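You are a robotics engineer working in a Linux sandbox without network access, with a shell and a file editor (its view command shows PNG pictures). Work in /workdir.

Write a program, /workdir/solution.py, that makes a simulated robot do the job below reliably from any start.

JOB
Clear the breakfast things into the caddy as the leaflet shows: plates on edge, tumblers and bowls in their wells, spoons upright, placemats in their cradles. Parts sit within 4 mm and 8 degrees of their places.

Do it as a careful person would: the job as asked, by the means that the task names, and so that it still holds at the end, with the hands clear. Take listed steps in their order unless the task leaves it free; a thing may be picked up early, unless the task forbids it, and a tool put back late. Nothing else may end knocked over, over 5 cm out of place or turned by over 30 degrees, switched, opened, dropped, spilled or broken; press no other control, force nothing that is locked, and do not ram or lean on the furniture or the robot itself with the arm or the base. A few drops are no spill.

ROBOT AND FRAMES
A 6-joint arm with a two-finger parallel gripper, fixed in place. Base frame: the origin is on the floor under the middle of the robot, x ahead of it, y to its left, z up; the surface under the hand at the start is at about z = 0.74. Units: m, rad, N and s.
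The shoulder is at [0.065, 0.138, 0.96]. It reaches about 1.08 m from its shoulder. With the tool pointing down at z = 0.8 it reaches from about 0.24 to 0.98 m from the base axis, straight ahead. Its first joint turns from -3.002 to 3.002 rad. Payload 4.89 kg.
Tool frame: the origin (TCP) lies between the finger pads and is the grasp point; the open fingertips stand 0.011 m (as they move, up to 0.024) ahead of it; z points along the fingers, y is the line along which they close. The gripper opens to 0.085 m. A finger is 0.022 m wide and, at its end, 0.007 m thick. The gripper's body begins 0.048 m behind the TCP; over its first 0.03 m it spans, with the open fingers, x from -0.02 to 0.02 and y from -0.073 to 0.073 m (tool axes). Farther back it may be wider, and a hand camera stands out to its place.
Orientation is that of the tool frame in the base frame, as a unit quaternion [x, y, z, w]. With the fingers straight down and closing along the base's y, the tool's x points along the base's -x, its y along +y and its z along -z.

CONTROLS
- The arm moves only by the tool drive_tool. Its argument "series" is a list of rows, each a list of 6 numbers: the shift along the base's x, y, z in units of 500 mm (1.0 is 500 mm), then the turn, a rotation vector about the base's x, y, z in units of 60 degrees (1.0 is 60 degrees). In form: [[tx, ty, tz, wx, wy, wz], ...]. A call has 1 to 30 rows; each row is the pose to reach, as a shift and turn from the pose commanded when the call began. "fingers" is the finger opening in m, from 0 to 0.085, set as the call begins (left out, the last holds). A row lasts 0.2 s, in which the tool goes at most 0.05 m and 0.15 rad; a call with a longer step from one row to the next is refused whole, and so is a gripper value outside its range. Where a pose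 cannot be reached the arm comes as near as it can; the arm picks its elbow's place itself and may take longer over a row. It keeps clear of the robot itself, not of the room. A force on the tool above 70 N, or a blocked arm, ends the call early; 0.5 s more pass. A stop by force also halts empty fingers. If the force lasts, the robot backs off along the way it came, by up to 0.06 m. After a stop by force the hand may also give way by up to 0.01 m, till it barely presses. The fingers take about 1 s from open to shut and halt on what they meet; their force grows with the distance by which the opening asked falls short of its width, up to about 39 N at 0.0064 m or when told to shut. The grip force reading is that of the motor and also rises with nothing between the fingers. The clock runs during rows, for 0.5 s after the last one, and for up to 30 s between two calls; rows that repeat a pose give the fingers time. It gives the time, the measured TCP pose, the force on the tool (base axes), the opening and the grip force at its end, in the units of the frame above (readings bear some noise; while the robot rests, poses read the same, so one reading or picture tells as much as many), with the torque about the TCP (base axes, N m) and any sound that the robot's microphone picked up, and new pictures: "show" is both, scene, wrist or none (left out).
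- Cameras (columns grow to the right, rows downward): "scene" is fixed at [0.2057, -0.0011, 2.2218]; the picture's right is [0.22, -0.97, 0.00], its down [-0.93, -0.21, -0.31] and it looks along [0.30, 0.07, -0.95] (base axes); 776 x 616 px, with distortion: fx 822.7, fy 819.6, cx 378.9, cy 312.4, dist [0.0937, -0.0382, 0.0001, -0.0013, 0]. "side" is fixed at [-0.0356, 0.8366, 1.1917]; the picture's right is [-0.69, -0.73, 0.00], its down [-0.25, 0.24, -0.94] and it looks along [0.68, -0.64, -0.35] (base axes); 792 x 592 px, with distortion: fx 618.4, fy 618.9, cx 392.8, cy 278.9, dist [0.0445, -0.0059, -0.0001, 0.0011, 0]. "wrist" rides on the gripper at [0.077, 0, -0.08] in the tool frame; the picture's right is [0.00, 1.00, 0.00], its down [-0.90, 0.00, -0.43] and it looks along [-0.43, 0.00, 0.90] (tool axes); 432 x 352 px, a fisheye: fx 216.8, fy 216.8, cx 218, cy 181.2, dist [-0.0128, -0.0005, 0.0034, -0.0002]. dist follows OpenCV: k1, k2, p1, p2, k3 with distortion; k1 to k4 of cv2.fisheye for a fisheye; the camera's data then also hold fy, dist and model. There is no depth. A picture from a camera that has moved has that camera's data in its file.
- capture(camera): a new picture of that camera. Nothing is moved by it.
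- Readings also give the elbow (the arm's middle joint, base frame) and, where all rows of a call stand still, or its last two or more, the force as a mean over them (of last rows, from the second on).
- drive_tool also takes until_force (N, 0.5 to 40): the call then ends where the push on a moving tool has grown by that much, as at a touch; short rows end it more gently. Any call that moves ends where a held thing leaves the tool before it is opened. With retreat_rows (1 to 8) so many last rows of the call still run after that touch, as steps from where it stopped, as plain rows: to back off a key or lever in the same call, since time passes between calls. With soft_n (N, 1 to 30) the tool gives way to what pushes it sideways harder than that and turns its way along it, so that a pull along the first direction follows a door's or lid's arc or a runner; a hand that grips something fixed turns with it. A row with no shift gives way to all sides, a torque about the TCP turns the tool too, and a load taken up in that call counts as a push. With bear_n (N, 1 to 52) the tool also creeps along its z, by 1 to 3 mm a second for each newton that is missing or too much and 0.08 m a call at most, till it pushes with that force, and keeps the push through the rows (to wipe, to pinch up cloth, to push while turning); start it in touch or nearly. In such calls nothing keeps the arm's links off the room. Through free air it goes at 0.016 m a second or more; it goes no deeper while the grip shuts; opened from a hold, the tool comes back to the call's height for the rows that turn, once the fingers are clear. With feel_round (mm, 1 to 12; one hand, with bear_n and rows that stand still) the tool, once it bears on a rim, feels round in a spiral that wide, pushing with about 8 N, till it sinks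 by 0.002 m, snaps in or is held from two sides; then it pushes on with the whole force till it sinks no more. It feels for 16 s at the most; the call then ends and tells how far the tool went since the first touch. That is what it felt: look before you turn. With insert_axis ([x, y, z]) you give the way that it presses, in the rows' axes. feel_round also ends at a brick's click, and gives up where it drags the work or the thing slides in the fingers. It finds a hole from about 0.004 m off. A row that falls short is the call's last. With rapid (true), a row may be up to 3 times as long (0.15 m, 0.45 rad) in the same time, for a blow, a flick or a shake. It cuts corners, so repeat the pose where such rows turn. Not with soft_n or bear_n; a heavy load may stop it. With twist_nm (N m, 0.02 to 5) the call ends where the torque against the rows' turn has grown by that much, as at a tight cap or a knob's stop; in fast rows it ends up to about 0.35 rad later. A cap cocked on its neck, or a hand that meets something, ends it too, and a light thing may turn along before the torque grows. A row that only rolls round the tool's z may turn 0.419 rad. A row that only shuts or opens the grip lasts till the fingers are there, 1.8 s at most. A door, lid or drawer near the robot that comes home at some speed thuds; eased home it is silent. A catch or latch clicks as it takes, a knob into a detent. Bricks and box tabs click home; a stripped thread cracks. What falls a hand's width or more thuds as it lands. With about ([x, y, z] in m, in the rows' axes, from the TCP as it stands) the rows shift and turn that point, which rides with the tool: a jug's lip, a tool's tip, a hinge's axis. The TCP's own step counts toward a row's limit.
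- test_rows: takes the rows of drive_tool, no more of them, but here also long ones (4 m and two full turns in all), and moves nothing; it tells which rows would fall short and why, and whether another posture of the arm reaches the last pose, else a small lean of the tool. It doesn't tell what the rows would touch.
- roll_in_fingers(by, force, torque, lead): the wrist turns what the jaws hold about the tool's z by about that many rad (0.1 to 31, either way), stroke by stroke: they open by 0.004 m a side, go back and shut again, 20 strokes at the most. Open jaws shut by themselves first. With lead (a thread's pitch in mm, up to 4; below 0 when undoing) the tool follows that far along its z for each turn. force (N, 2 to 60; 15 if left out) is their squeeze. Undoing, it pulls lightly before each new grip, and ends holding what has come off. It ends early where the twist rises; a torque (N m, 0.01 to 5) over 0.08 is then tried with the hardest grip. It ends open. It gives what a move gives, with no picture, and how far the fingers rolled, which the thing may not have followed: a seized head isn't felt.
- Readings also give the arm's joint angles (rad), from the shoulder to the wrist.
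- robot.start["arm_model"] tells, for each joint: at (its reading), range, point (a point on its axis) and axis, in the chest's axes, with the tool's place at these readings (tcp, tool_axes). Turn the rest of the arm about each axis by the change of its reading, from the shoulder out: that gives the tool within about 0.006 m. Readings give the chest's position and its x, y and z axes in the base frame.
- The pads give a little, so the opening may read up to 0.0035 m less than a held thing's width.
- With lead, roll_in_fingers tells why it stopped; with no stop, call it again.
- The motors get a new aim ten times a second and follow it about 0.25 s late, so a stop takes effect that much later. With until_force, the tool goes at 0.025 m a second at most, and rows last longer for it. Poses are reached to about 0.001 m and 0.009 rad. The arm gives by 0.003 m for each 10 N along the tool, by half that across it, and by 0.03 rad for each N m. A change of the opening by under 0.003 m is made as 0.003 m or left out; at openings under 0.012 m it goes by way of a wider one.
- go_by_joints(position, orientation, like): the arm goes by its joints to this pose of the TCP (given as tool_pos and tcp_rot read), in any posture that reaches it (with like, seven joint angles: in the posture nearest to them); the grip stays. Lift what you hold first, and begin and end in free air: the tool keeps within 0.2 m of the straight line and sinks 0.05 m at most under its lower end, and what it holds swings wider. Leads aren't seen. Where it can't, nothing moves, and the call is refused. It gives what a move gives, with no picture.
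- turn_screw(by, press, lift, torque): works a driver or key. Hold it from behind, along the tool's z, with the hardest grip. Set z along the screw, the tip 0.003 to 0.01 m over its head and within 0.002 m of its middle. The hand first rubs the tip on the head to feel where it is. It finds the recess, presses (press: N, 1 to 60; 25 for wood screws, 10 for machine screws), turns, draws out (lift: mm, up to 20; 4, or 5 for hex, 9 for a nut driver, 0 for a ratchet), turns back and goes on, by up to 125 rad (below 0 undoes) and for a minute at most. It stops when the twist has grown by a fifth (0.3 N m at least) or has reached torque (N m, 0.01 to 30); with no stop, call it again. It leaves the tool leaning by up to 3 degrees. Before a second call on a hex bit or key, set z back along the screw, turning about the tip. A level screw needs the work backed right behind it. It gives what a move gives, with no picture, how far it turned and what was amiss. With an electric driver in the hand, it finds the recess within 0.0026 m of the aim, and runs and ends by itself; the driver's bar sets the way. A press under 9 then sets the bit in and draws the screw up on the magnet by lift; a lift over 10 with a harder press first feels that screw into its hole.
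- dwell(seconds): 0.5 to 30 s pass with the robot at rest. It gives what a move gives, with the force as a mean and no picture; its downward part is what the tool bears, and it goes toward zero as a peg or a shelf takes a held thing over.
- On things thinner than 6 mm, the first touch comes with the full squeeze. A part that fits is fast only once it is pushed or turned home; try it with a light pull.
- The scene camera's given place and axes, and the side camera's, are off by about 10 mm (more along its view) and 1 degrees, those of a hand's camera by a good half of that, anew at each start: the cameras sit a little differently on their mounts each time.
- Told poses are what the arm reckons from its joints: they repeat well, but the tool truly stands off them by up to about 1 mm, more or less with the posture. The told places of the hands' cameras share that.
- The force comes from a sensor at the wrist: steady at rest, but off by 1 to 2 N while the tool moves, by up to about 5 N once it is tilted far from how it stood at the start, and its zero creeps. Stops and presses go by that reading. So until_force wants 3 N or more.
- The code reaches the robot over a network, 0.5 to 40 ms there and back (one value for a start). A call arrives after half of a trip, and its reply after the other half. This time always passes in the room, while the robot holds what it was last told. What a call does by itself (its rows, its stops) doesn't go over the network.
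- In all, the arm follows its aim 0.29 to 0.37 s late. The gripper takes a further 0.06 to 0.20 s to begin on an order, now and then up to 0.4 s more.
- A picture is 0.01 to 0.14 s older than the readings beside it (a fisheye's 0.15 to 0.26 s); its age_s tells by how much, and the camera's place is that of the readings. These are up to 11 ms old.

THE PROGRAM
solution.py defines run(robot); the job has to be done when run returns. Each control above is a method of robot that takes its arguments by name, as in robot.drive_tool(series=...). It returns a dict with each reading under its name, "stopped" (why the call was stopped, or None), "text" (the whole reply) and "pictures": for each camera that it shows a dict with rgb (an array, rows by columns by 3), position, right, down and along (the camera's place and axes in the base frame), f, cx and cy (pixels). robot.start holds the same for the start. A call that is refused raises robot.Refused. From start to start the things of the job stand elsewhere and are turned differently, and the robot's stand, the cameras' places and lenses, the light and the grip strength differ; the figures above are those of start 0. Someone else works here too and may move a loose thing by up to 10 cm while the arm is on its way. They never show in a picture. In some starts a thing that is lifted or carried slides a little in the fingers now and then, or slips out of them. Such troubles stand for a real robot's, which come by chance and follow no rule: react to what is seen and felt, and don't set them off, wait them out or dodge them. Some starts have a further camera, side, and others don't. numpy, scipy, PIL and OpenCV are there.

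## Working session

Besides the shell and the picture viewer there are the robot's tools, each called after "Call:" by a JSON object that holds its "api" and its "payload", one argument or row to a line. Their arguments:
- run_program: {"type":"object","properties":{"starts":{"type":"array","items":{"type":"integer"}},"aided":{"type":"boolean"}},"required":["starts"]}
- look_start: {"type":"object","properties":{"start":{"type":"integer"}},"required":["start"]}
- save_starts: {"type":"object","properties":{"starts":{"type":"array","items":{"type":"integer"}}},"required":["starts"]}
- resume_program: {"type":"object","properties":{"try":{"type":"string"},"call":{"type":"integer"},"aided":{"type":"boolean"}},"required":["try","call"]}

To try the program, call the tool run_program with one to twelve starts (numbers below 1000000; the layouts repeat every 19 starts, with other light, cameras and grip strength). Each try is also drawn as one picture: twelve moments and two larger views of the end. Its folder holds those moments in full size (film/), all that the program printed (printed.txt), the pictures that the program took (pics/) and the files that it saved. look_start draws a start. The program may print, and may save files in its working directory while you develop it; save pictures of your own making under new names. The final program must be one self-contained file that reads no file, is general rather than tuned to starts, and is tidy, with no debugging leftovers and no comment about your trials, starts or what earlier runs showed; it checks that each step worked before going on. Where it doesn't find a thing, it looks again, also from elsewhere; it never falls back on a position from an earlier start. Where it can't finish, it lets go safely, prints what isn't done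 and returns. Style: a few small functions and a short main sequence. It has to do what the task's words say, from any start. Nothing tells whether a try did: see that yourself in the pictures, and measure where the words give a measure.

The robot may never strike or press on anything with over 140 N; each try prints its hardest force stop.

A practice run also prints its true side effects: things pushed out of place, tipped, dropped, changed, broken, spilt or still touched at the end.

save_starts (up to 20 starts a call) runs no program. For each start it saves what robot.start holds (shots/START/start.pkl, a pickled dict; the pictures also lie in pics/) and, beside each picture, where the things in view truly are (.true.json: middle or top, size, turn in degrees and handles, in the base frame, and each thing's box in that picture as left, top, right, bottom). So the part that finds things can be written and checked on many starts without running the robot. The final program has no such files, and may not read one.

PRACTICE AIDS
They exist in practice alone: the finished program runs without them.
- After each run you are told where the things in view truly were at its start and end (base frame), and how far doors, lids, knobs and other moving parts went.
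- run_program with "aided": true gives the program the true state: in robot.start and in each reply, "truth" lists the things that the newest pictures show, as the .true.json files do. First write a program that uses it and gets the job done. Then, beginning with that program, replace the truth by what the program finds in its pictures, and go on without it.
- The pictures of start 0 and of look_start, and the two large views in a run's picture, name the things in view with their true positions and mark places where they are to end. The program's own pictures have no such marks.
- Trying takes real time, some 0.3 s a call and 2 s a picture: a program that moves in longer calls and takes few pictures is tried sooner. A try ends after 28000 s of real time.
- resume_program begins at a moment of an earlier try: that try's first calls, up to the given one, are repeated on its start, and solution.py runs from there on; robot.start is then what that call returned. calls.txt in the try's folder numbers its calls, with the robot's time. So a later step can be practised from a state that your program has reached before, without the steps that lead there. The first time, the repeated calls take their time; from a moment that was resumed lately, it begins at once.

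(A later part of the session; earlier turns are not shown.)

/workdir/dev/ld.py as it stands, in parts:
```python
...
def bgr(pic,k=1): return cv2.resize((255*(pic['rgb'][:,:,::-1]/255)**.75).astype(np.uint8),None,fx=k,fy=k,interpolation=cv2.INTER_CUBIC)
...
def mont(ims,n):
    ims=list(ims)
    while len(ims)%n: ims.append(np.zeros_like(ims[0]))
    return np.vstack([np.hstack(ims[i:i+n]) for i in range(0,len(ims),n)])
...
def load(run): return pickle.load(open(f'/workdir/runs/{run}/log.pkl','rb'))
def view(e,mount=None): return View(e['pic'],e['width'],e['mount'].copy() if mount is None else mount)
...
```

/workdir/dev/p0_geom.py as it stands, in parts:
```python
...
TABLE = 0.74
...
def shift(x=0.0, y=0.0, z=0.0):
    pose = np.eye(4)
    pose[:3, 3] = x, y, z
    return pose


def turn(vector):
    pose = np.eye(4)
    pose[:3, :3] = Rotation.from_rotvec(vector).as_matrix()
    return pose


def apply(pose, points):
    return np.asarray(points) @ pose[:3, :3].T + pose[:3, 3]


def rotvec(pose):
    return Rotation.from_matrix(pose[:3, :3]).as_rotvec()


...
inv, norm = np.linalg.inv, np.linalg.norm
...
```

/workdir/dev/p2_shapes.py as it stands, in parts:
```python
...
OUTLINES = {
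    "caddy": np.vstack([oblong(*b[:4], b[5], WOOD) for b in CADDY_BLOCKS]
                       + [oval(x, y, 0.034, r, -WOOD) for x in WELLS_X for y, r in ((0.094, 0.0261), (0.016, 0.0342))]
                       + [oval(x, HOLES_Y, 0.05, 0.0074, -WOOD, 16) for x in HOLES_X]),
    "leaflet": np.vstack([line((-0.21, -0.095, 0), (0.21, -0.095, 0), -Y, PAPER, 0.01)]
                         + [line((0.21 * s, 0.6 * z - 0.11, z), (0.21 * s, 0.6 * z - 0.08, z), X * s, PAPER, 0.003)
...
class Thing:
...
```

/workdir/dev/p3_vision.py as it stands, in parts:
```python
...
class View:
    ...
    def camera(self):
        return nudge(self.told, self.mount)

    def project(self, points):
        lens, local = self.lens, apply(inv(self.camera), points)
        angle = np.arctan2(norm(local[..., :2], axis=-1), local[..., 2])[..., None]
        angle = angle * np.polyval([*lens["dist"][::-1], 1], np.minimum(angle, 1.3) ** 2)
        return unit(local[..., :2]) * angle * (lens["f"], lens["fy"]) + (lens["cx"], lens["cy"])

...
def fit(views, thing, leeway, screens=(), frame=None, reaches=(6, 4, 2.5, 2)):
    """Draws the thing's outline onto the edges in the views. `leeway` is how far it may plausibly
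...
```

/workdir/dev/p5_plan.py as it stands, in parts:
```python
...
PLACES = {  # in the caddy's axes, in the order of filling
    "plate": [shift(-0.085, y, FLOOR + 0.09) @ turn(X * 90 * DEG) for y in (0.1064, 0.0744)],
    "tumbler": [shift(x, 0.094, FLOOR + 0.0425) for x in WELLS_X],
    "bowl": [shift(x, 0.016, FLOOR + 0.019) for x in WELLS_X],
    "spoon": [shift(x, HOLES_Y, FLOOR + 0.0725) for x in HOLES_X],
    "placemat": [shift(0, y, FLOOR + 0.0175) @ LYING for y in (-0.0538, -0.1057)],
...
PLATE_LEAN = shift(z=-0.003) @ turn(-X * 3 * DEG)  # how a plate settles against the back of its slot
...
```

```bash
cd /workdir && ls runs/030_start120 runs/030_start120/film | head -50; ls runs/030_start120/pics | tail -5; cat dev/sm.py; cat dev/harness.py; python3 dev/sm.py 028 2>&1 | tail -30
```

```text
runs/030_start120:
calls.txt
film
film.png
pics
printed.txt
solution.py

runs/030_start120/film:
00_0s.png
01_26s.png
02_70s.png
03_104s.png
04_136s.png
05_175s.png
06_229s.png
07_288s.png
08_365s.png
09_480s.png
10_596s.png
11_702s.png
344_wrist.png
346_wrist.json
346_wrist.png
349_wrist.json
349_wrist.png
# summary of runs: final true offsets in the caddy's axes, from the last pictures
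exec(open('/workdir/dev/ld.py').read())
import sys
for run in sorted(sum((glob.glob(f'/workdir/runs/{a}*') for a in sys.argv[1:]),[])):
    log=load(os.path.basename(run)); T=open(run+'/trace.txt').read(); K=[Thing(k,p) for k,p in log[-1]['known']]
    c=[t for e in log for t in e['truth'] or [] if 'caddy' in t['name']][-1]; C=shift(*c['centre'][:2],TABLE)@turn(rotvec(K[0].pose)); o=''
    seen=[t for e in log[-4:] for t in e['truth'] or []]
    for kind in ORDER:
        for p in PLACES[kind]:
            d=[apply(inv(C),t['centre'])-p[:3,3] for t in seen if KIND[t['name']]==kind]
            d=1000*min(d,key=norm) if d else np.full(3,99); o+=' %s(%.0f,%.0f,%.0f)'%(kind[:2] if kind!='placemat' else 'ma',*d)
    print(os.path.basename(run),o,'| moves',T.count('== '),'looks',T.count('Looking'),'notdone',T.count('Not done'),T.split('END')[-1].strip())


# ======== development harness
import pickle as _pk, traceback as _tb, time as _tm, sys as _sys
_run = run
_DROP = globals().get('_DROP')
_S = dict(n=0, hand=None, scene=None, tag='', loaded=0)
_KIND={'clearing caddy':'caddy','breakfast plate':'plate','steel curry bowl':'bowl','steel tumbler':'tumbler','breakfast spoon':'spoon','rolled placemat':'placemat','leaflet':'leaflet'}
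class _Proxy:
    def __init__(s, robot): s._r = robot; s.start = robot.start; s.Refused = robot.Refused; s.log = []; s.n = 0; s.last = robot.start; s.truth = []
    def __getattr__(s, name):
        f = getattr(s._r, name)
        def call(**k):
            s.n += 1
            r = f(**k)
            if name == 'capture':
                sc = _S['scene']; s.truth = r.get('truth') or []
                s.log.append(dict(n=s.n, pic=r['pictures'][k['camera']], tool_pos=s.last['tool_pos'], tcp_rot=s.last['tcp_rot'], width=s.last['width'], truth=r.get('truth'), mount=_S['hand'].mount.copy(),
                    known=[(t.kind, t.pose.copy()) for t in sc.besides()] if sc else [], by=_sys._getframe(2).f_code.co_name))
                print('    [pic %d call %d %s]' % (len(s.log) - 1, s.n, s.log[-1]['by']))
            elif 'tool_pos' in r:
                s.last = r
                extra = [l[:70] for l in r['text'].split('\n') if l.split(':')[0] not in ('time_s', 'tool_pos', 'tcp_rot', 'force', 'mean force', 'wrist_torque', 'width', 'grasp_force', 'stops so far', 'joint angles', 'elbow', "joints allow a turn about the tool's z of", 'chest position', 'chest axes')]
                if extra: print('    [call %d] %s F=%s w=%s' % (s.n, ' | '.join(extra), r['force'], r['width']))
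            return r
        return call
def _wrap(owner, name, after):
    f = getattr(owner, name) if owner else globals()[name]
    def g(*a, **k):
        r = f(*a, **k); after(r, *a, **k); return r
    if owner: setattr(owner, name, g)
    else: globals()[name] = g
_wrap(Hand, '__init__', lambda r, s, *a: _S.update(hand=s))
_wrap(Scene, '__init__', lambda r, s, *a: _S.update(scene=s))
def _err(t):
    d = [np.array(u['centre']) - t.pose[:3, 3] for u in _S['p'].truth if _KIND[u['name']] == t.kind]
    if t.kind == 'caddy': d = [e * (1, 1, 0) for e in d]
    return (1000 * min(d, key=norm)).round(1) if d else ''
def _fitted(r, views, thing, *a, **k):
    by = _sys._getframe(2).f_code.co_name
    if by == '<genexpr>': return
    if by == 'candidates' or r.sight < 0.4 and by == 'confirm' and _sys._getframe(3).f_code.co_name == 'check': return
    if by == 'confirm': by = _sys._getframe(3).f_code.co_name
    print('  fit %s %s n%d share %.2f sight %.2f moved %s %.1fdeg err %s' % (by, r.kind, len(views), r.share, r.sight, (1000 * (r.pose - thing.pose)[:3, 3]).round(1), norm(rotvec(r.pose @ inv(thing.pose))) / DEG, _err(r)))
_wrap(None, 'fit', _fitted); _wrap(None, 'refit', _fitted)
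_cand = Scene.candidates
def _cand2(s, views, kind):
    c = sorted(_cand(s, views, kind), key=lambda g: -g[0])
    print('  cand', kind, ' '.join('%.2f(%.2f s%.1f %s t%d)' % (q, t.share, t.sight, t.pose[:3, 3].round(3), np.arccos(np.clip(t.pose[2, 2], -1, 1)) / DEG) for q, t in c[:5]))
    return c
Scene.candidates = _cand2
_wrap(Hand, 'feel', lambda r, s, *a, **k: print('  feel short %.1f' % (1000 * r), _sys._getframe(2).f_code.co_name) if r > .0015 else 0)
_tr = transfer
def transfer(hand, scene, thing, spin, opening, grip, goal):
    print('== %s from %s to %s opening %.3f  t=%.0f cpu=%.0f' % (thing.kind, thing.pose[:3, 3].round(3), goal[:3, 3].round(3), opening, _S['p'].last['time_s'], _tm.process_time()))
    _tr(hand, scene, thing, spin, opening, grip, goal)
    print('  misfit %.2f' % min(scene.misfit(thing, p) for p in PLACES[thing.kind]), (1000 * min((((thing.pose - scene.seat(thing.kind, p))[:3, 3] @ scene.caddy.pose[:3, :3]) for p in PLACES[thing.kind]), key=norm)).round(1))
_trav = Hand.travel
def _travel(s, goal, things, load=None):
    if load is not None and _DROP:
        _S['loaded'] += 1
        rng = np.random.default_rng(int(1e6 * abs(s.mount[0])) + _S['loaded'])
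        if load.kind in _DROP and _S.get(load.kind, 0) < _TIMES and rng.random() < .7:
            path = route(s.pose, goal, s.opening, things, load, s.area)
            ks = [k for k in range(2, 24) if apply(path[k], load.surface())[:, 2].min() > TABLE + _ABOVE]
            if len(ks) > 3:
                _S[load.kind] = _S.get(load.kind, 0) + 1
                k = int(rng.choice(ks))
                s.move(*path[:k], pace=0.02)
                print('  DROP', load.kind, 'at', k, apply(inv(_S['scene'].caddy.pose), (s.pose @ load.pose)[:3, 3]).round(3))
                s.follow([path[k]], 0.005, fingers=min(s.opening + .02, .085)); s.move(backed(s.pose, .03))
                raise Setback('test drop')
    _trav(s, goal, things, load)
Hand.travel = _travel
def run(robot):
    np.set_printoptions(suppress=True, linewidth=200)
    p = _S['p'] = _Proxy(robot)
    out = _sys.stdout; _sys.stdout = open('trace.txt', 'w', buffering=1)
    try: _run(p)
    except Exception: _tb.print_exc(file=_sys.stdout); print('CRASH', file=out)
    finally:
        print('END t=%.0f cpu=%.0f' % (p.last['time_s'], _tm.process_time()))
        _sys.stdout.close(); _sys.stdout = out
        for l in open('trace.txt'):
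            if l.startswith(('Look', 'Not')): _S.setdefault('said', []).append(l[:90].strip())
        import collections; print(dict(collections.Counter(_S.get('said', []))))
        _pk.dump(p.log, open('log.pkl', 'wb'))
028_start107  pl(-2,3,-1) pl(2,3,-1) tu(0,-0,-0) tu(-1,0,-0) bo(0,-0,0) bo(0,1,0) sp(-0,-0,-0) sp(-0,1,-0) ma(-2,2,-0) ma(-1,1,-0) | moves 17 looks 1 notdone 0 t=736 cpu=69
028_start112  pl(0,4,-1) pl(1,4,-1) tu(3,1,-0) tu(2,-1,-0) bo(1,-1,0) bo(0,0,0) sp(0,3,-0) sp(0,1,-0) ma(-1,3,-0) ma(0,1,-0) | moves 19 looks 0 notdone 0 t=734 cpu=60
028_start113  pl(-1,3,-1) pl(1,3,-1) tu(0,0,-0) tu(-1,1,-0) bo(-0,1,0) bo(-1,2,0) sp(-0,1,-0) sp(-2,0,-0) ma(-1,2,-0) ma(-2,1,-0) | moves 14 looks 0 notdone 0 t=622 cpu=54
028_start114  pl(-2,3,-1) pl(0,3,-1) tu(-0,0,-0) tu(0,0,-0) bo(1,-2,0) bo(-0,-0,0) sp(0,1,-0) sp(-0,0,-0) ma(-2,1,-0) ma(-1,0,-0) | moves 14 looks 0 notdone 0 t=622 cpu=50
```

```bash
cd /workdir && ls runs | tail -50 | tr '\n' ' '; for r in runs/028*; do echo $r; grep -A14 "^== plate" $r/trace.txt | grep -E "== plate|misfit|fit (transfer|check_grip)"; done; cat dev/ld.py
```

```text
015_start70 016_start9 017_start9 018_start57 019_start57 020_start74 020_start76 020_start79 020_start80 020_start84 020_start89 021_start100 021_start101 021_start102 021_start103 021_start104 021_start105 022_start0 022_start1 022_start5 022_start9 023_start1 023_start5 023_start6 024_start106 024_start107 024_start108 024_start109 024_start110 024_start111 025_start107 026_start107 027_start107 028_start107 028_start112 028_start113 028_start114 029_start115 029_start116 029_start117 029_start118 029_start126 029_start127 030_start119 030_start120 030_start121 030_start122 030_start123 030_start124 030_start125 runs/028_start107
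== plate from [0.622 0.376 0.75 ] to [0.834 0.158 0.842] opening 0.016  t=44 cpu=24
  fit check_grip plate n1 share 0.96 sight 0.64 moved [ 1.1  0.1 -2.9] 0.5deg err [-0.5 -0.4  0.8]
  fit check_grip plate n1 share 0.80 sight 0.64 moved [-0.6  0.3  0. ] 0.5deg err [-0.3  0.3 -0.2]
  misfit 1.34 [-2.  -0.1  0. ]
== plate from [0.837 0.16  0.842] to [0.834 0.158 0.842] opening 0.016  t=112 cpu=26
  fit check_grip plate n1 share 0.35 sight 0.47 moved [ 0.3 -0.6 -0. ] 0.6deg err [ 1.2 -0.1  0.9]
  misfit 0.24 [-0.4 -0.1  0. ]
== plate from [ 0.6   -0.234  0.75 ] to [0.802 0.156 0.842] opening 0.016  t=131 cpu=27
  fit check_grip plate n1 share 0.73 sight 0.64 moved [ 0.6  0.9 -1.9] 0.5deg err [ 0.3 -1.7  0.5]
  fit check_grip plate n1 share 0.69 sight 0.64 moved [-1.1 -0.2 -0. ] 0.6deg err [ 0.7 -0.6  1.4]
  misfit 0.09 [-0.1 -0.3  0. ]
runs/028_start112
== plate from [0.511 0.323 0.75 ] to [ 0.73  -0.05   0.842] opening 0.016  t=45 cpu=25
  fit check_grip plate n1 share 1.00 sight 0.59 moved [ 1.1  0.1 -2.3] 0.4deg err [-0.8 -1.   1.6]
  fit check_grip plate n1 share 0.74 sight 0.59 moved [ 0.4 -0.8  0.4] 1.8deg err [-1.7  1.6 -0. ]
  misfit 2.21 [ 3.3 -0.   0. ]
== plate from [ 0.727 -0.054  0.842] to [ 0.73  -0.05   0.842] opening 0.016  t=113 cpu=27
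  fit check_grip plate n1 share 0.43 sight 0.42 moved [2.3 0.  0. ] 3.6deg err [-2.4 -1.3  0.4]
  misfit 1.25 [-1.9 -0.3  0. ]
== plate from [ 0.733 -0.052  0.842] to [ 0.73  -0.05   0.842] opening 0.016  t=133 cpu=27
  fit check_grip plate n1 share 0.50 sight 0.42 moved [-0.   0.5  0.2] 0.9deg err [-0.7 -0.8  0. ]
  misfit 1.86 [-2.8 -0.1  0. ]
== plate from [ 0.733 -0.052  0.842] to [ 0.73  -0.05   0.842] opening 0.016  t=154 cpu=27
  fit check_grip plate n1 share 0.44 sight 0.43 moved [-0.3  0.8  0.3] 1.7deg err [-0.7 -1.1  0.8]
  misfit 0.45 [-0.7 -0.2  0. ]
== plate from [ 0.524 -0.303  0.75 ] to [ 0.724 -0.019  0.842] opening 0.016  t=173 cpu=28
  fit check_grip plate n1 share 1.00 sight 0.59 moved [ 0.9 -1.6 -1.6] 0.8deg err [-1.7  0.6  0.4]
  fit check_grip plate n1 share 0.71 sight 0.59 moved [-1.3 -1.3  0.5] 1.9deg err [-0.4  2.  -0.1]
  misfit 0.31 [ 0.5 -0.2  0. ]
runs/028_start113
== plate from [0.526 0.424 0.75 ] to [0.735 0.211 0.842] opening 0.016  t=47 cpu=25
  fit check_grip plate n1 share 0.98 sight 0.62 moved [ 0.7 -0.6 -3.1] 0.9deg err [ 0.2 -0.6  1.1]
  fit check_grip plate n1 share 0.63 sight 0.62 moved [-0.   0.8  0. ] 0.7deg err [-0.9 -0.1 -0.6]
  misfit 0.00 [0. 0. 0.]
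== plate from [ 0.525 -0.185  0.75 ] to [0.703 0.212 0.842] opening 0.016  t=113 cpu=27
  fit check_grip plate n1 share 0.98 sight 0.61 moved [ 1.5  1.2 -2.2] 0.8deg err [ 0.4 -0.9  0.8]
  fit check_grip plate n1 share 0.70 sight 0.61 moved [-0.3 -0.3  0.1] 0.8deg err [-1.2  0.1  0.8]
runs/028_start114
== plate from [ 0.55  -0.155  0.75 ] to [0.712 0.055 0.842] opening 0.016  t=46 cpu=25
  fit check_grip plate n1 share 1.00 sight 0.62 moved [-0.4  0.1 -2.5] 1.2deg err [-0.4 -0.7 -0.2]
  fit check_grip plate n1 share 0.62 sight 0.62 moved [ 0.4  1.8 -0. ] 1.1deg err [ 0.  -0.6  0.2]
  misfit 0.62 [-0.9 -0.2  0. ]
== plate from [0.581 0.427 0.75 ] to [0.715 0.087 0.842] opening 0.016  t=115 cpu=26
  fit check_grip plate n1 share 0.93 sight 0.62 moved [ 0.3  0.3 -1.9] 1.0deg err [-0.2 -0.7  0.3]
  fit check_grip plate n1 share 0.67 sight 0.62 moved [0.2 1.2 0. ] 1.1deg err [-0.6 -0.1  1.4]
import pickle,glob,re,time,os,json
for f in os.environ.get('PARTS','p0_geom p1_kin p2_shapes p3_vision p4_hand p5_plan p6_job').split(): exec(open(f'/workdir/dev/{f}.py').read())
np.set_printoptions(precision=2,suppress=True,linewidth=170)
KIND={'clearing caddy':'caddy','breakfast plate':'plate','steel curry bowl':'bowl','steel tumbler':'tumbler','breakfast spoon':'spoon','rolled placemat':'placemat','leaflet':'leaflet'}
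def yaw(T): return np.degrees(np.arctan2(T[1,0],T[0,0]))
def bgr(pic,k=1): return cv2.resize((255*(pic['rgb'][:,:,::-1]/255)**.75).astype(np.uint8),None,fx=k,fy=k,interpolation=cv2.INTER_CUBIC)
def draw(v,thing,k=2,im=None,col=(0,255,0)):
    if im is None: im=bgr(v.lens,k)
    for u in v.project(apply(thing.pose,OUTLINES[thing.aspect][:,:3])):
        if np.abs(u).max()<2000: cv2.circle(im,tuple(((u+.5)*k*8-4).round().astype(int)),6,col,-1,cv2.LINE_AA,3)
    return im
def mont(ims,n):
    ims=list(ims)
    while len(ims)%n: ims.append(np.zeros_like(ims[0]))
    return np.vstack([np.hstack(ims[i:i+n]) for i in range(0,len(ims),n)])
LEAF={0:(.998,.002,-85),1:(.979,-.137,-86),2:(1.003,-.209,-95),3:(1.103,-.152,-85),4:(1.057,-.067,-86),5:(.931,-.026,-86),6:(1.054,-.19,-90),7:(.941,-.077,-99),8:(.891,-.156,-93),9:(.862,-.247,-91),11:(.884,-.047,-99),12:(1.023,.01,-98),13:(1.1,-.105,-93),15:(.999,-.131,-90),17:(.945,-.053,-88),14:(.98,.014,-94),10:(.98,-.09,-88),16:(.95,-.078,-87),18:(.95,0,-93)}
def flat(t): return Thing(KIND[t['name']],shift(*t['centre'][:2],TABLE)@turn(Z*t['yaw']*DEG)@RESTING[KIND[t['name']]])
def layout(s):
    T=[flat(t) for t in json.load(open(f'/workdir/shots/{s}/pics/000_scene.true.json'))['things'] if t['name']!='leaflet']
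    return T[0],Thing('leaflet',shift(*LEAF[s][:2],TABLE)@turn(Z*LEAF[s][2]*DEG)),T[1:]
def load(run): return pickle.load(open(f'/workdir/runs/{run}/log.pkl','rb'))
def view(e,mount=None): return View(e['pic'],e['width'],e['mount'].copy() if mount is None else mount)
def tool(e): return shift(*e['tool_pos'])@turn(Rotation.from_quat(e['tcp_rot']).as_rotvec())
```

View /workdir/start0/pics/000_scene.png

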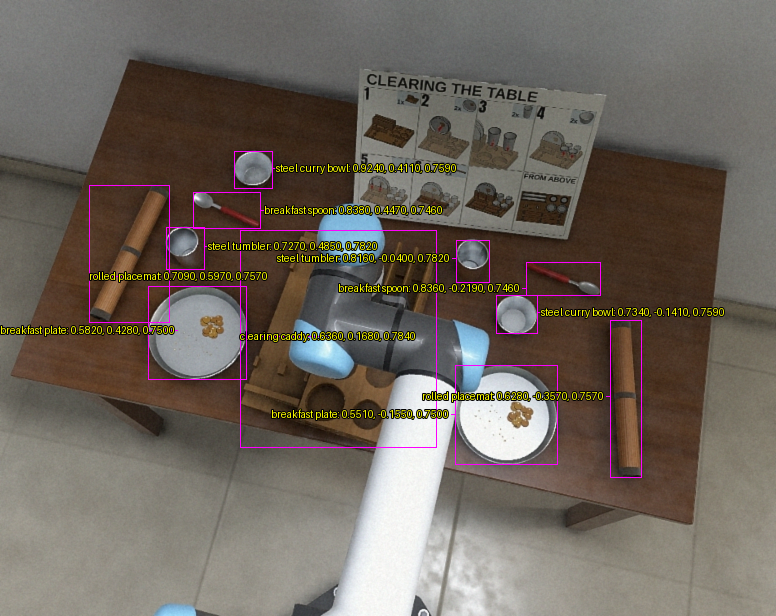

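```bash
cd /workdir && cat > dev/px.py <<'EOF'
# plates: true offsets (mm, caddy axes) against what the program believed, over the course of aided runs
exec(open('/workdir/dev/ld.py').read())
import sys
for run in sorted(sum((glob.glob(f'/workdir/runs/{a}*') for a in sys.argv[1:]),[])):
    if not os.path.exists(run+'/log.pkl'): continue
    log=load(os.path.basename(run)); print(os.path.basename(run)); last=None
    for i,e in enumerate(log):
        if not e['truth'] or not e['known']: continue
        K=[Thing(k,p) for k,p in e['known']]; c=[t for t in e['truth'] if 'caddy' in t['name']]
        if not c: continue
        C=shift(*c[0]['centre'][:2],TABLE)@turn(rotvec(K[0].pose)); o=''
        for p in PLACES['plate']:
            d=[1000*(apply(inv(C),t['centre'])-p[:3,3]) for t in e['truth'] if 'plate' in t['name']]; d=[x for x in d if norm(x)<8]
            b=[1000*(apply(inv(K[0].pose),k.pose[:3,3])-p[:3,3]) for k in K if k.kind=='plate']; b=[x for x in b if norm(x)<8]
            o+=' | true %s  believed %s'%(d[0].round(1) if d else '-', b[0][0].round(1) if b else '-')
        if o!=last and o.count('- ')<2: print('  ',i,e['by'],o)
        last=o
EOF
python3 dev/px.py 028 | awk 'NF<3 || 1' | cut -c1-130 | head -90
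```

```text
028_start107
   14 grasp  | true [-3.   2.9 -0.8]  believed -2.0 | true -  believed -
   17 grasp  | true [-0.1  2.8  0.2]  believed -0.4 | true -  believed -
   20 transfer  | true [-0.1  2.8  0.2]  believed -0.4 | true [ 1.8  2.7 -0.8]  believed -
   21 grasp  | true [-0.1  2.8  0.2]  believed -0.4 | true [ 1.8  2.7 -0.8]  believed -0.1
   24 transfer  | true [-0.1  2.8 -0.8]  believed -0.4 | true [ 1.8  2.7 -0.8]  believed -0.1
   38 grasp  | true [ 0.   2.8 -0.8]  believed -0.4 | true [ 1.8  2.7 -0.8]  believed -0.1
   50 square  | true [-1.   2.9 -0.8]  believed -0.4 | true [ 1.8  2.7 -0.8]  believed -0.1
   61 transfer  | true [-2.   2.9 -0.8]  believed -0.4 | true [ 1.8  2.7 -0.8]  believed -0.1
028_start112
   14 grasp  | true [ 5.4  3.6 -0.8]  believed 3.3 | true -  believed -
   17 grasp  | true [-0.7  3.8 -0.8]  believed -1.9 | true -  believed -
   20 grasp  | true [-0.7  3.8 -0.8]  believed -2.8 | true -  believed -
   23 grasp  | true [ 0.3  3.6 -0.8]  believed -0.7 | true -  believed -
   26 transfer  | true [ 0.3  3.6 -0.8]  believed -0.7 | true [ 1.3  3.8 -0.8]  believed -
   27 grasp  | true [ 0.3  3.6 -0.8]  believed -0.7 | true [ 1.3  3.8 -0.8]  believed 0.5
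028_start113
   14 grasp  | true [-1.2  3.  -0.8]  believed -0.0 | true -  believed -
   17 transfer  | true [-1.2  3.  -0.8]  believed -0.0 | true [ 0.6  2.  -0.8]  believed -
   18 grasp  | true [-1.2  3.  -0.8]  believed -0.0 | true [ 0.6  2.  -0.8]  believed -0.0
   44 square  | true [-1.2  3.  -0.8]  believed -0.0 | true [ 0.6  3.  -0.8]  believed -0.0
028_start114
   14 grasp  | true [-1.6  2.6 -0.8]  believed -0.9 | true -  believed -
   17 transfer  | true [-1.6  2.6 -0.8]  believed -0.9 | true [ 0.1  2.6 -0.8]  believed -
   18 grasp  | true [-1.6  2.6 -0.8]  believed -0.9 | true [ 0.1  2.6 -0.8]  believed 0.1
```

```bash
cd /workdir && python3 - <<'EOF'
import json
d=json.load(open('shots/0/pics/000_scene.true.json'))
print([t for t in d['things'] if 'plate' in t['name'] or 'caddy' in t['name']])
EOF
cat > dev/px2.py <<'EOF'
# plates: true X (mm, caddy axes) over time, from last placement on
exec(open('/workdir/dev/ld.py').read())
import sys
for run in sorted(sum((glob.glob(f'/workdir/runs/{a}*') for a in sys.argv[1:]),[])):
    if not os.path.exists(run+'/log.pkl'): continue
    try: log=load(os.path.basename(run))
    except Exception as ex: continue
    H=[[],[]]
    for i,e in enumerate(log):
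        if not e.get('truth') or not e.get('known'): continue
        K=[Thing(k,p) for k,p in e['known']]; c=[t for t in e['truth'] if 'caddy' in t['name']]
        if not c: continue
        C=shift(*c[0]['centre'][:2],TABLE)@turn(rotvec(K[0].pose))
        for j,p in enumerate(PLACES['plate']):
            d=[(1000*(apply(inv(C),t['centre'])-p[:3,3]),t['yaw']) for t in e['truth'] if 'plate' in t['name']]; d=[x for x in d if norm(x[0])<9]
            if d:
                s='%.1f/z%.0f/%d'%(d[0][0][0],d[0][0][2],d[0][1])
                if not H[j] or H[j][-1][1]!=s: H[j].append((i,s))
    if H[0] or H[1]:
        print(os.path.basename(run))
        for h in H: print('    ',' '.join('%d:%s'%x for x in h[:12]))
EOF
python3 dev/px2.py 014 015 02 2>&1 | cut -c1-200 | head -80
```

```text
[{'name': 'clearing caddy', 'centre': [0.636, 0.168, 0.784], 'size': [0.36, 0.265, 0.088], 'yaw': 175.0, 'tilt': 0, 'foot_top_z': [0.74, 0.828], 'box': [240, 230, 436, 447]}, {'name': 'breakfast plate', 'centre': [0.582, 0.428, 0.75], 'size': [0.18, 0.18, 0.02], 'yaw': -86.0, 'tilt': 0, 'foot_top_z': [0.74, 0.76], 'box': [148, 286, 246, 379]}, {'name': 'breakfast plate', 'centre': [0.551, -0.155, 0.75], 'size': [0.18, 0.18, 0.02], 'yaw': -119.0, 'tilt': 0, 'foot_top_z': [0.74, 0.76], 'box': [455, 365, 557, 464]}]
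014_start27
     13:2.7/z-1/15 15:2.7/z3/15 16:-0.4/z-1/15 19:-1.4/z-1/15 37:-1.7/z-1/15 47:-1.5/z-1/15 77:-1.1/z-1/15 83:-1.7/z-1/15 89:-1.6/z-1/15 95:-1.8/z-1/15 103:-1.6/z-1/15 115:-1.7/z-1/15
     20:3.7/z-1/-161 22:2.7/z4/-161 23:3.9/z-1/-161 25:3.9/z3/-161 26:-0.2/z-1/-161 37:-0.4/z-1/-161 47:-0.3/z-1/-161 77:0.0/z-1/-161 83:-0.4/z-1/-161 95:-0.5/z-1/-161 103:-0.4/z-1/-161
014_start39
     13:3.0/z-1/-91 114:4.0/z-1/-91 152:3.4/z-1/-91
     17:-2.3/z-1/90 152:-2.7/z-1/90
014_start40
     13:-0.9/z0/-89 32:-1.1/z0/-89 36:-0.9/z0/-89 41:-1.2/z0/-89 50:-1.1/z0/-89 54:-1.2/z0/-89 55:-0.2/z0/-89 59:-0.2/z0/-90 62:-0.4/z0/-90 66:0.2/z0/-90 70:-0.3/z0/-90 75:-0.2/z-1/-90
     17:-0.5/z-1/93 32:-0.7/z-1/93 36:-0.5/z-1/93 41:-0.7/z-1/93 45:-0.8/z-1/93 50:-0.6/z-1/93 54:-0.7/z-1/93 55:0.3/z-1/93 62:0.2/z-1/93 66:0.5/z-1/93 70:0.2/z-1/93 75:0.3/z-1/93
014_start45
     13:0.1/z-1/-93 38:0.0/z-1/-93 50:0.1/z-1/-93 56:-0.1/z-1/-93 68:0.4/z-1/-93 73:0.0/z-1/-93 107:-0.3/z-1/-93 113:-0.5/z-1/-93 160:0.1/z-1/-93 191:-0.7/z-1/-62 198:-0.7/z-1/-66 289:-0.8/z-1/-66
     17:1.1/z-1/82 38:1.0/z-1/82 56:0.9/z-1/82 68:1.3/z-1/82 73:1.0/z-1/82 107:0.8/z-1/82 113:0.7/z-1/82 160:1.0/z-1/82 172:1.1/z-1/82 191:1.3/z-1/113 198:1.6/z-1/109 364:1.7/z-1/109
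015_start57
     13:1.2/z-1/-176 24:1.3/z-1/-176 30:2.3/z-1/-176 50:2.2/z-1/-176 60:1.9/z-1/-176 132:2.1/z-1/-176 157:2.0/z-1/-176 222:2.2/z-1/-176
     17:-1.0/z-1/-179 24:-0.9/z-1/-179 30:-0.0/z-1/-179 50:-0.1/z-1/-179 60:-0.3/z-1/-179 132:-0.2/z-1/-179 222:-0.1/z-1/-179
015_start60
     18:-0.4/z0/-93 30:-0.4/z0/-94 37:-0.7/z0/-94 53:-0.7/z-1/-94 65:-0.6/z-1/-94
     22:3.0/z-1/85 37:2.8/z-1/85 65:2.9/z-1/85 69:2.8/z-1/85
015_start66
     13:-2.2/z-1/-89 27:-2.3/z-1/-89 69:-2.2/z-1/-89
     17:-4.6/z-1/97 19:-4.6/z3/97 20:0.4/z-1/95 27:0.3/z-1/95 69:0.4/z-1/95
015_start70
     22:2.0/z-1/-91 24:4.0/z5/-91 25:-1.0/z-1/-91
     29:3.0/z-1/90
020_start74
     13:0.2/z-1/-157
     17:2.2/z-1/9
020_start76
     13:-2.7/z-1/-162 15:-1.8/z3/-162 16:0.3/z-1/-162
     20:0.0/z-1/-177
020_start79
     17:0.3/z-1/-99
     21:0.8/z-1/85
020_start80
     17:-2.3/z-1/-88
     21:1.5/z-1/88 33:1.5/z-1/87
020_start84
     13:-0.4/z-1/15 34:-0.5/z-1/15
     17:2.7/z-1/-161 19:0.8/z3/-161 20:0.8/z-1/-161 34:0.7/z-1/-161
020_start89
     22:2.2/z-1/-92 24:2.2/z4/-93 25:-0.8/z-1/-93 31:-1.1/z-1/-93
     34:-1.1/z-1/-89
025_start107
     13:-2.1/z-1/-96
     17:1.8/z-1/94 42:1.8/z-1/95
027_start107
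     0:-2.1/z-1/-96 24:-1.0/z-1/-96 32:-2.0/z-1/-96
     0:1.8/z-1/95 8:2.8/z-1/95 24:3.8/z-1/94
028_start107
     13:-3.0/z-1/-97 15:-1.0/z4/-97 16:-0.1/z0/-91 24:-0.1/z-1/-91 38:0.0/z-1/-91 50:-1.0/z-1/-91 61:-2.0/z-1/-91
     20:1.8/z-1/94
028_start112
     13:5.4/z-1/-161 15:4.4/z4/-161 16:-0.7/z-1/-161 18:-0.7/z4/-161 19:-0.7/z-1/-165 21:-0.9/z4/-163 22:0.3/z-1/-161
     26:1.3/z-1/8
028_start113
     13:-1.2/z-1/-94
     17:0.6/z-1/86
028_start114
     13:-1.6/z-1/-168
     17:0.1/z-1/-180
```

```bash
cd /workdir && cat > dev/px3.py <<'EOF'
# per picture: error of the racked plate's X (mm) against truth, by viewpoint
exec(open('/workdir/dev/ld.py').read())
import sys
from multiprocessing import Pool
def one(run):
    out=[]
    try: log=load(os.path.basename(run))
    except Exception: return out
    for i,e in enumerate(log):
        if not e.get('truth') or not e.get('known'): continue
        K=[Thing(k,p) for k,p in e['known']]; C=K[0].pose; v=view(e)
        for j,p in enumerate(PLACES['plate']):
            seat=C@p@PLATE_LEAN
            T=[np.array(t['centre']) for t in e['truth'] if 'plate' in t['name'] and norm(np.array(t['centre'])-seat[:3,3])<.007]
            if not T or norm((v.camera-seat)[:3,3])>.42: continue
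            scr=[k for k in K if norm((k.pose-seat)[:3,3])>.012]
            s=fit([v],Thing('plate',seat),(0.005,0,0.0005,0,0.005,0),scr,seat)
            tx=1000*(T[0]-seat[:3,3])@C[:3,0]; ex=1000*(s.pose-seat)[:3,3]@C[:3,0]
            cam=apply(inv(C),v.camera[:3,3])-p[:3,3]
            out.append((os.path.basename(run),i,j,e['by'],tx,ex,s.share,s.sight,*cam))
    return out
runs=[r for r in sorted(sum((glob.glob(f'/workdir/runs/{a}*') for a in sys.argv[1:]),[])) if os.path.exists(r+'/log.pkl')]
with Pool(8) as P: R=sum(P.map(one,runs),[])
pickle.dump(R,open('/workdir/dev/px3.pkl','wb'))
print(len(R))
EOF
nproc; OMP_NUM_THREADS=1 timeout 550 python3 dev/px3.py 014 015 02 && python3 - <<'EOF'
import pickle,numpy as np,collections
R=pickle.load(open('/workdir/dev/px3.pkl','rb'))
G=collections.defaultdict(list)
for r in R:
    if r[7]<.25: continue
    key=(r[2],r[3] if r[3]!='transfer' else 'transfer'+('*' if np.linalg.norm(r[8:])<.22 and abs(r[8])<.09 else ''), 'sight>.6' if r[7]>.6 else 'sight<.6')
    G[key].append(r)
for k,g in sorted(G.items()):
    t=np.array([r[4] for r in g]); e=np.array([r[5] for r in g]); d=e-t
    print(k,len(g),'mean %.2f rms %.2f med %.2f p90 %.2f slope %.2f share %.2f'%(d.mean(),np.sqrt((d**2).mean()),np.median(abs(d)),np.percentile(abs(d),90),(t@e)/(t@t),np.mean([r[6] for r in g])))
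EOF
```

```text
2
2957
(0, 'check_grip', 'sight<.6') 15 mean -0.69 rms 1.55 med 0.74 p90 1.50 slope 0.60 share 0.23
(0, 'check_grip', 'sight>.6') 19 mean -0.70 rms 2.43 med 1.55 p90 4.02 slope 0.10 share 0.06
(0, 'grasp', 'sight<.6') 5 mean 0.32 rms 1.26 med 1.45 p90 1.57 slope 0.52 share 0.28
(0, 'grasp', 'sight>.6') 12 mean -0.59 rms 0.98 med 0.64 p90 1.50 slope 0.74 share 0.43
(0, 'run', 'sight>.6') 9 mean 0.08 rms 0.44 med 0.43 p90 0.61 slope 0.68 share 0.30
(0, 'square', 'sight<.6') 3 mean 0.14 rms 0.54 med 0.57 p90 0.64 slope 0.32 share 0.37
(0, 'square', 'sight>.6') 13 mean 0.01 rms 1.10 med 0.84 p90 1.47 slope 0.56 share 0.29
(0, 'tour', 'sight<.6') 224 mean 0.29 rms 2.34 med 1.83 p90 3.59 slope 0.66 share 0.48
(0, 'tour', 'sight>.6') 248 mean 0.64 rms 2.16 med 1.26 p90 4.09 slope 0.69 share 0.48
(0, 'transfer', 'sight<.6') 2 mean -1.60 rms 1.71 med 1.60 p90 2.09 slope 0.50 share 0.11
(0, 'transfer', 'sight>.6') 8 mean -0.80 rms 1.78 med 0.88 p90 2.65 slope 0.40 share 0.31
(0, 'transfer*', 'sight<.6') 6 mean -1.58 rms 1.75 med 1.48 p90 2.49 slope 0.75 share 0.32
(0, 'transfer*', 'sight>.6') 36 mean -0.34 rms 1.41 med 0.78 p90 2.28 slope 0.63 share 0.38
(1, 'check_grip', 'sight<.6') 5 mean -1.96 rms 2.22 med 2.32 p90 2.71 slope 0.51 share 0.19
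(1, 'grasp', 'sight<.6') 7 mean -0.33 rms 1.26 med 0.18 p90 1.72 slope 0.92 share 0.38
(1, 'grasp', 'sight>.6') 3 mean -0.45 rms 0.48 med 0.32 p90 0.64 slope 0.88 share 0.76
(1, 'run', 'sight<.6') 6 mean -0.73 rms 0.95 med 0.94 p90 1.34 slope 0.77 share 0.49
(1, 'square', 'sight<.6') 4 mean 0.18 rms 1.25 med 0.83 p90 1.84 slope 1.07 share 0.47
(1, 'square', 'sight>.6') 13 mean -0.88 rms 1.25 med 1.04 p90 1.91 slope 0.36 share 0.40
(1, 'tour', 'sight<.6') 179 mean -0.56 rms 1.63 med 1.13 p90 2.51 slope 0.98 share 0.54
(1, 'tour', 'sight>.6') 211 mean 0.15 rms 1.37 med 0.97 p90 2.12 slope 0.86 share 0.50
(1, 'transfer', 'sight<.6') 4 mean -0.39 rms 1.34 med 0.52 p90 1.98 slope 0.34 share 0.12
(1, 'transfer*', 'sight<.6') 5 mean -0.81 rms 1.27 med 1.25 p90 1.69 slope 0.48 share 0.50
(1, 'transfer*', 'sight>.6') 18 mean -0.51 rms 1.06 med 0.57 p90 1.74 slope 0.75 share 0.60
```

```bash
cd /workdir && cat > dev/px4.py <<'EOF'
exec(open('/workdir/dev/ld.py').read())
import sys
ims=[]
for a in sys.argv[1:]:
    run,i=a.split(':'); log=load(run); e=log[int(i)]; K=[Thing(k,p) for k,p in e['known']]; C=K[0].pose; v=view(e); im=bgr(v.lens,2)
    for p in PLACES['plate']:
        seat=C@p@PLATE_LEAN
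        for t in e['truth']:
            if 'plate' in t['name'] and norm(np.array(t['centre'])-seat[:3,3])<.007:
                q=shift(*C[:3,0]*((np.array(t['centre'])-seat[:3,3])@C[:3,0]))@seat
                for u in v.project(apply(q,OUTLINES['racked'][::2,:3])): cv2.circle(im,tuple(((u+.5)*2*8-4).round().astype(int)),5,(0,255,0),-1,cv2.LINE_AA,3)
    ims.append(im)
cv2.imwrite('/workdir/dev/o.png',mont(ims,2))
EOF
python3 dev/px4.py 028_start112:13 028_start107:20 028_start113:13 028_start114:-1
```

```text
(no output)
```

View /workdir/dev/o.png

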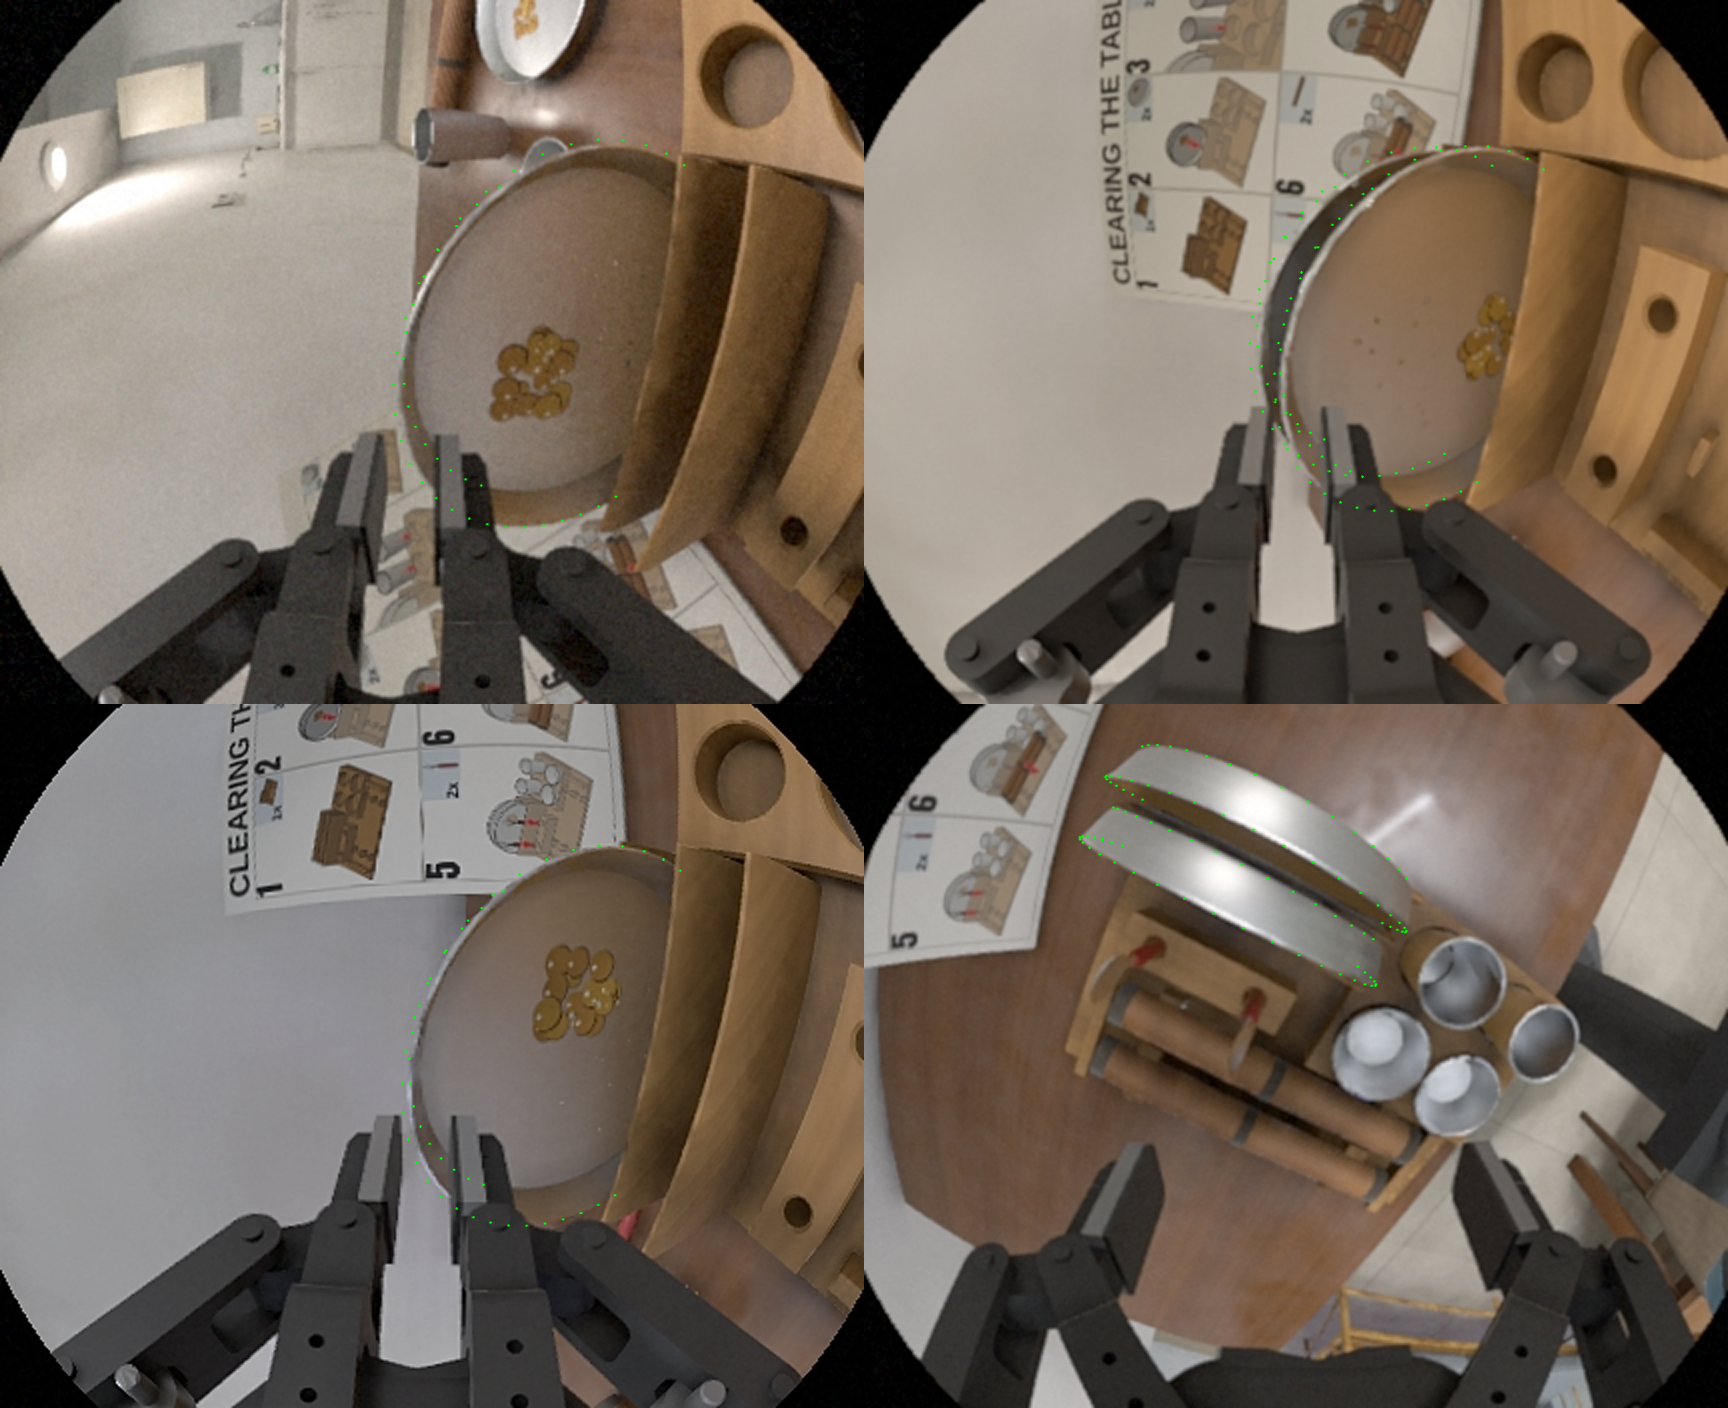

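```bash
cd /workdir && python3 - <<'EOF'
import pickle,numpy as np,collections
R=pickle.load(open('/workdir/dev/px3.pkl','rb'))
G=collections.defaultdict(list)
for r in R:
    if r[7]<.25 or r[3]!='tour': continue
    key=(int(np.round(r[8]/.1)),int(np.round(r[9]/.08)))
    G[key].append(r)
for k,g in sorted(G.items()):
    if len(g)<8: continue
    t=np.array([r[4] for r in g]); e=np.array([r[5] for r in g]); d=e-t
    print('x %.1f y %.2f'%(k[0]*.1,k[1]*.08),'z %.2f'%np.mean([r[10] for r in g]),len(g),'mean %.2f sd %.2f med %.2f p90 %.2f share %.2f sight %.2f'%(d.mean(),d.std(),np.median(abs(d)),np.percentile(abs(d),90),np.mean([r[6] for r in g]),np.mean([r[7] for r in g])))
EOF
cat dev/build.sh; ls dev
```

```text
x -0.2 y -0.08 z 0.33 8 mean -1.09 sd 0.47 med 1.18 p90 1.52 share 0.51 sight 0.75
x -0.1 y 0.00 z 0.18 8 mean -0.49 sd 0.47 med 0.60 p90 0.99 share 0.40 sight 0.80
x 0.0 y -0.24 z 0.23 9 mean 0.08 sd 0.42 med 0.32 p90 0.65 share 0.72 sight 0.52
x 0.0 y -0.16 z 0.25 59 mean -0.10 sd 1.09 med 0.83 p90 1.64 share 0.48 sight 0.74
x 0.0 y -0.08 z 0.25 34 mean -0.27 sd 0.81 med 0.67 p90 1.36 share 0.50 sight 0.88
x 0.0 y 0.00 z 0.26 70 mean 1.04 sd 2.03 med 1.67 p90 3.52 share 0.53 sight 0.94
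x 0.0 y 0.16 z 0.25 106 mean -1.41 sd 0.71 med 1.43 p90 2.21 share 0.65 sight 0.57
x 0.1 y -0.32 z 0.18 44 mean -1.00 sd 1.81 med 1.37 p90 3.51 share 0.58 sight 0.56
x 0.1 y -0.24 z 0.23 20 mean -0.62 sd 1.51 med 1.25 p90 2.81 share 0.57 sight 0.54
x 0.1 y -0.16 z 0.25 23 mean 0.22 sd 0.70 med 0.53 p90 0.92 share 0.55 sight 0.72
x 0.1 y -0.08 z 0.19 97 mean 0.36 sd 1.06 med 0.87 p90 1.63 share 0.31 sight 0.74
x 0.1 y 0.00 z 0.26 28 mean 1.88 sd 1.56 med 1.57 p90 4.08 share 0.55 sight 0.95
x 0.1 y 0.08 z 0.24 32 mean 0.50 sd 0.80 med 0.56 p90 1.35 share 0.86 sight 0.53
x 0.1 y 0.16 z 0.25 21 mean -0.04 sd 0.74 med 0.41 p90 0.84 share 0.87 sight 0.38
x 0.1 y 0.24 z 0.25 34 mean 2.31 sd 1.53 med 2.58 p90 3.68 share 0.56 sight 0.35
x 0.2 y -0.16 z 0.20 29 mean -1.64 sd 2.03 med 2.51 p90 3.49 share 0.43 sight 0.53
x 0.2 y -0.08 z 0.22 73 mean -0.28 sd 2.19 med 1.61 p90 3.52 share 0.34 sight 0.44
x 0.2 y 0.08 z 0.29 14 mean 0.17 sd 0.86 med 0.65 p90 1.11 share 0.79 sight 0.73
x 0.2 y 0.24 z 0.25 24 mean 3.98 sd 1.80 med 4.35 p90 5.39 share 0.58 sight 0.61
x 0.3 y -0.08 z 0.19 14 mean -0.72 sd 1.28 med 1.43 p90 2.13 share 0.27 sight 0.62
x 0.3 y 0.16 z 0.25 48 mean 2.20 sd 1.26 med 2.15 p90 3.70 share 0.21 sight 0.42
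#!/bin/bash
cd /workdir/dev; cat p0_geom.py p1_kin.py p2_shapes.py p3_vision.py p4_hand.py p5_plan.py p6_job.py $@ > ../solution.py; python3 -c "import ast;ast.parse(open('../solution.py').read())"
base.py
build.sh
ck.py
dbg.py
dr.py
drop.py
e029.txt
e030.txt
e1.py
e2.py
e3.py
e4.py
e5.py
e5d.py
e6.py
ed.py
ev.py
fitm.py
harness.py
he14.npy
ld.py
m1.py
m2.py
m3.py
m4.py
mx.py
o.png
ov.py
p0_geom.py
p1_kin.py
p2_shapes.py
p3_vision.py
p4_hand.py
p5_plan.py
p6_job.py
pl.py
pp.py
pq.py
ptest.py
px.py
px2.py
px3.pkl
px3.py
px4.py
rk.py
rk2.py
sh.py
sl.py
sl2.py
sl3.py
slip.py
sm.py
spy.py
sqtest.py
sqtest2.py
st107.py
stop1.py
t1.py
t10.py
t11.py
t12.py
t13.py
t14.py
t15.py
t16.py
t17.py
t18.py
t19.py
t2.py
t20.py
t21.py
t22.py
t23.py
t3.py
t4.py
t5.py
t6.py
t7.py
t8.py
t9.py
t9b.py
tidy1.py
tip.py
vis.py
zs.py
```

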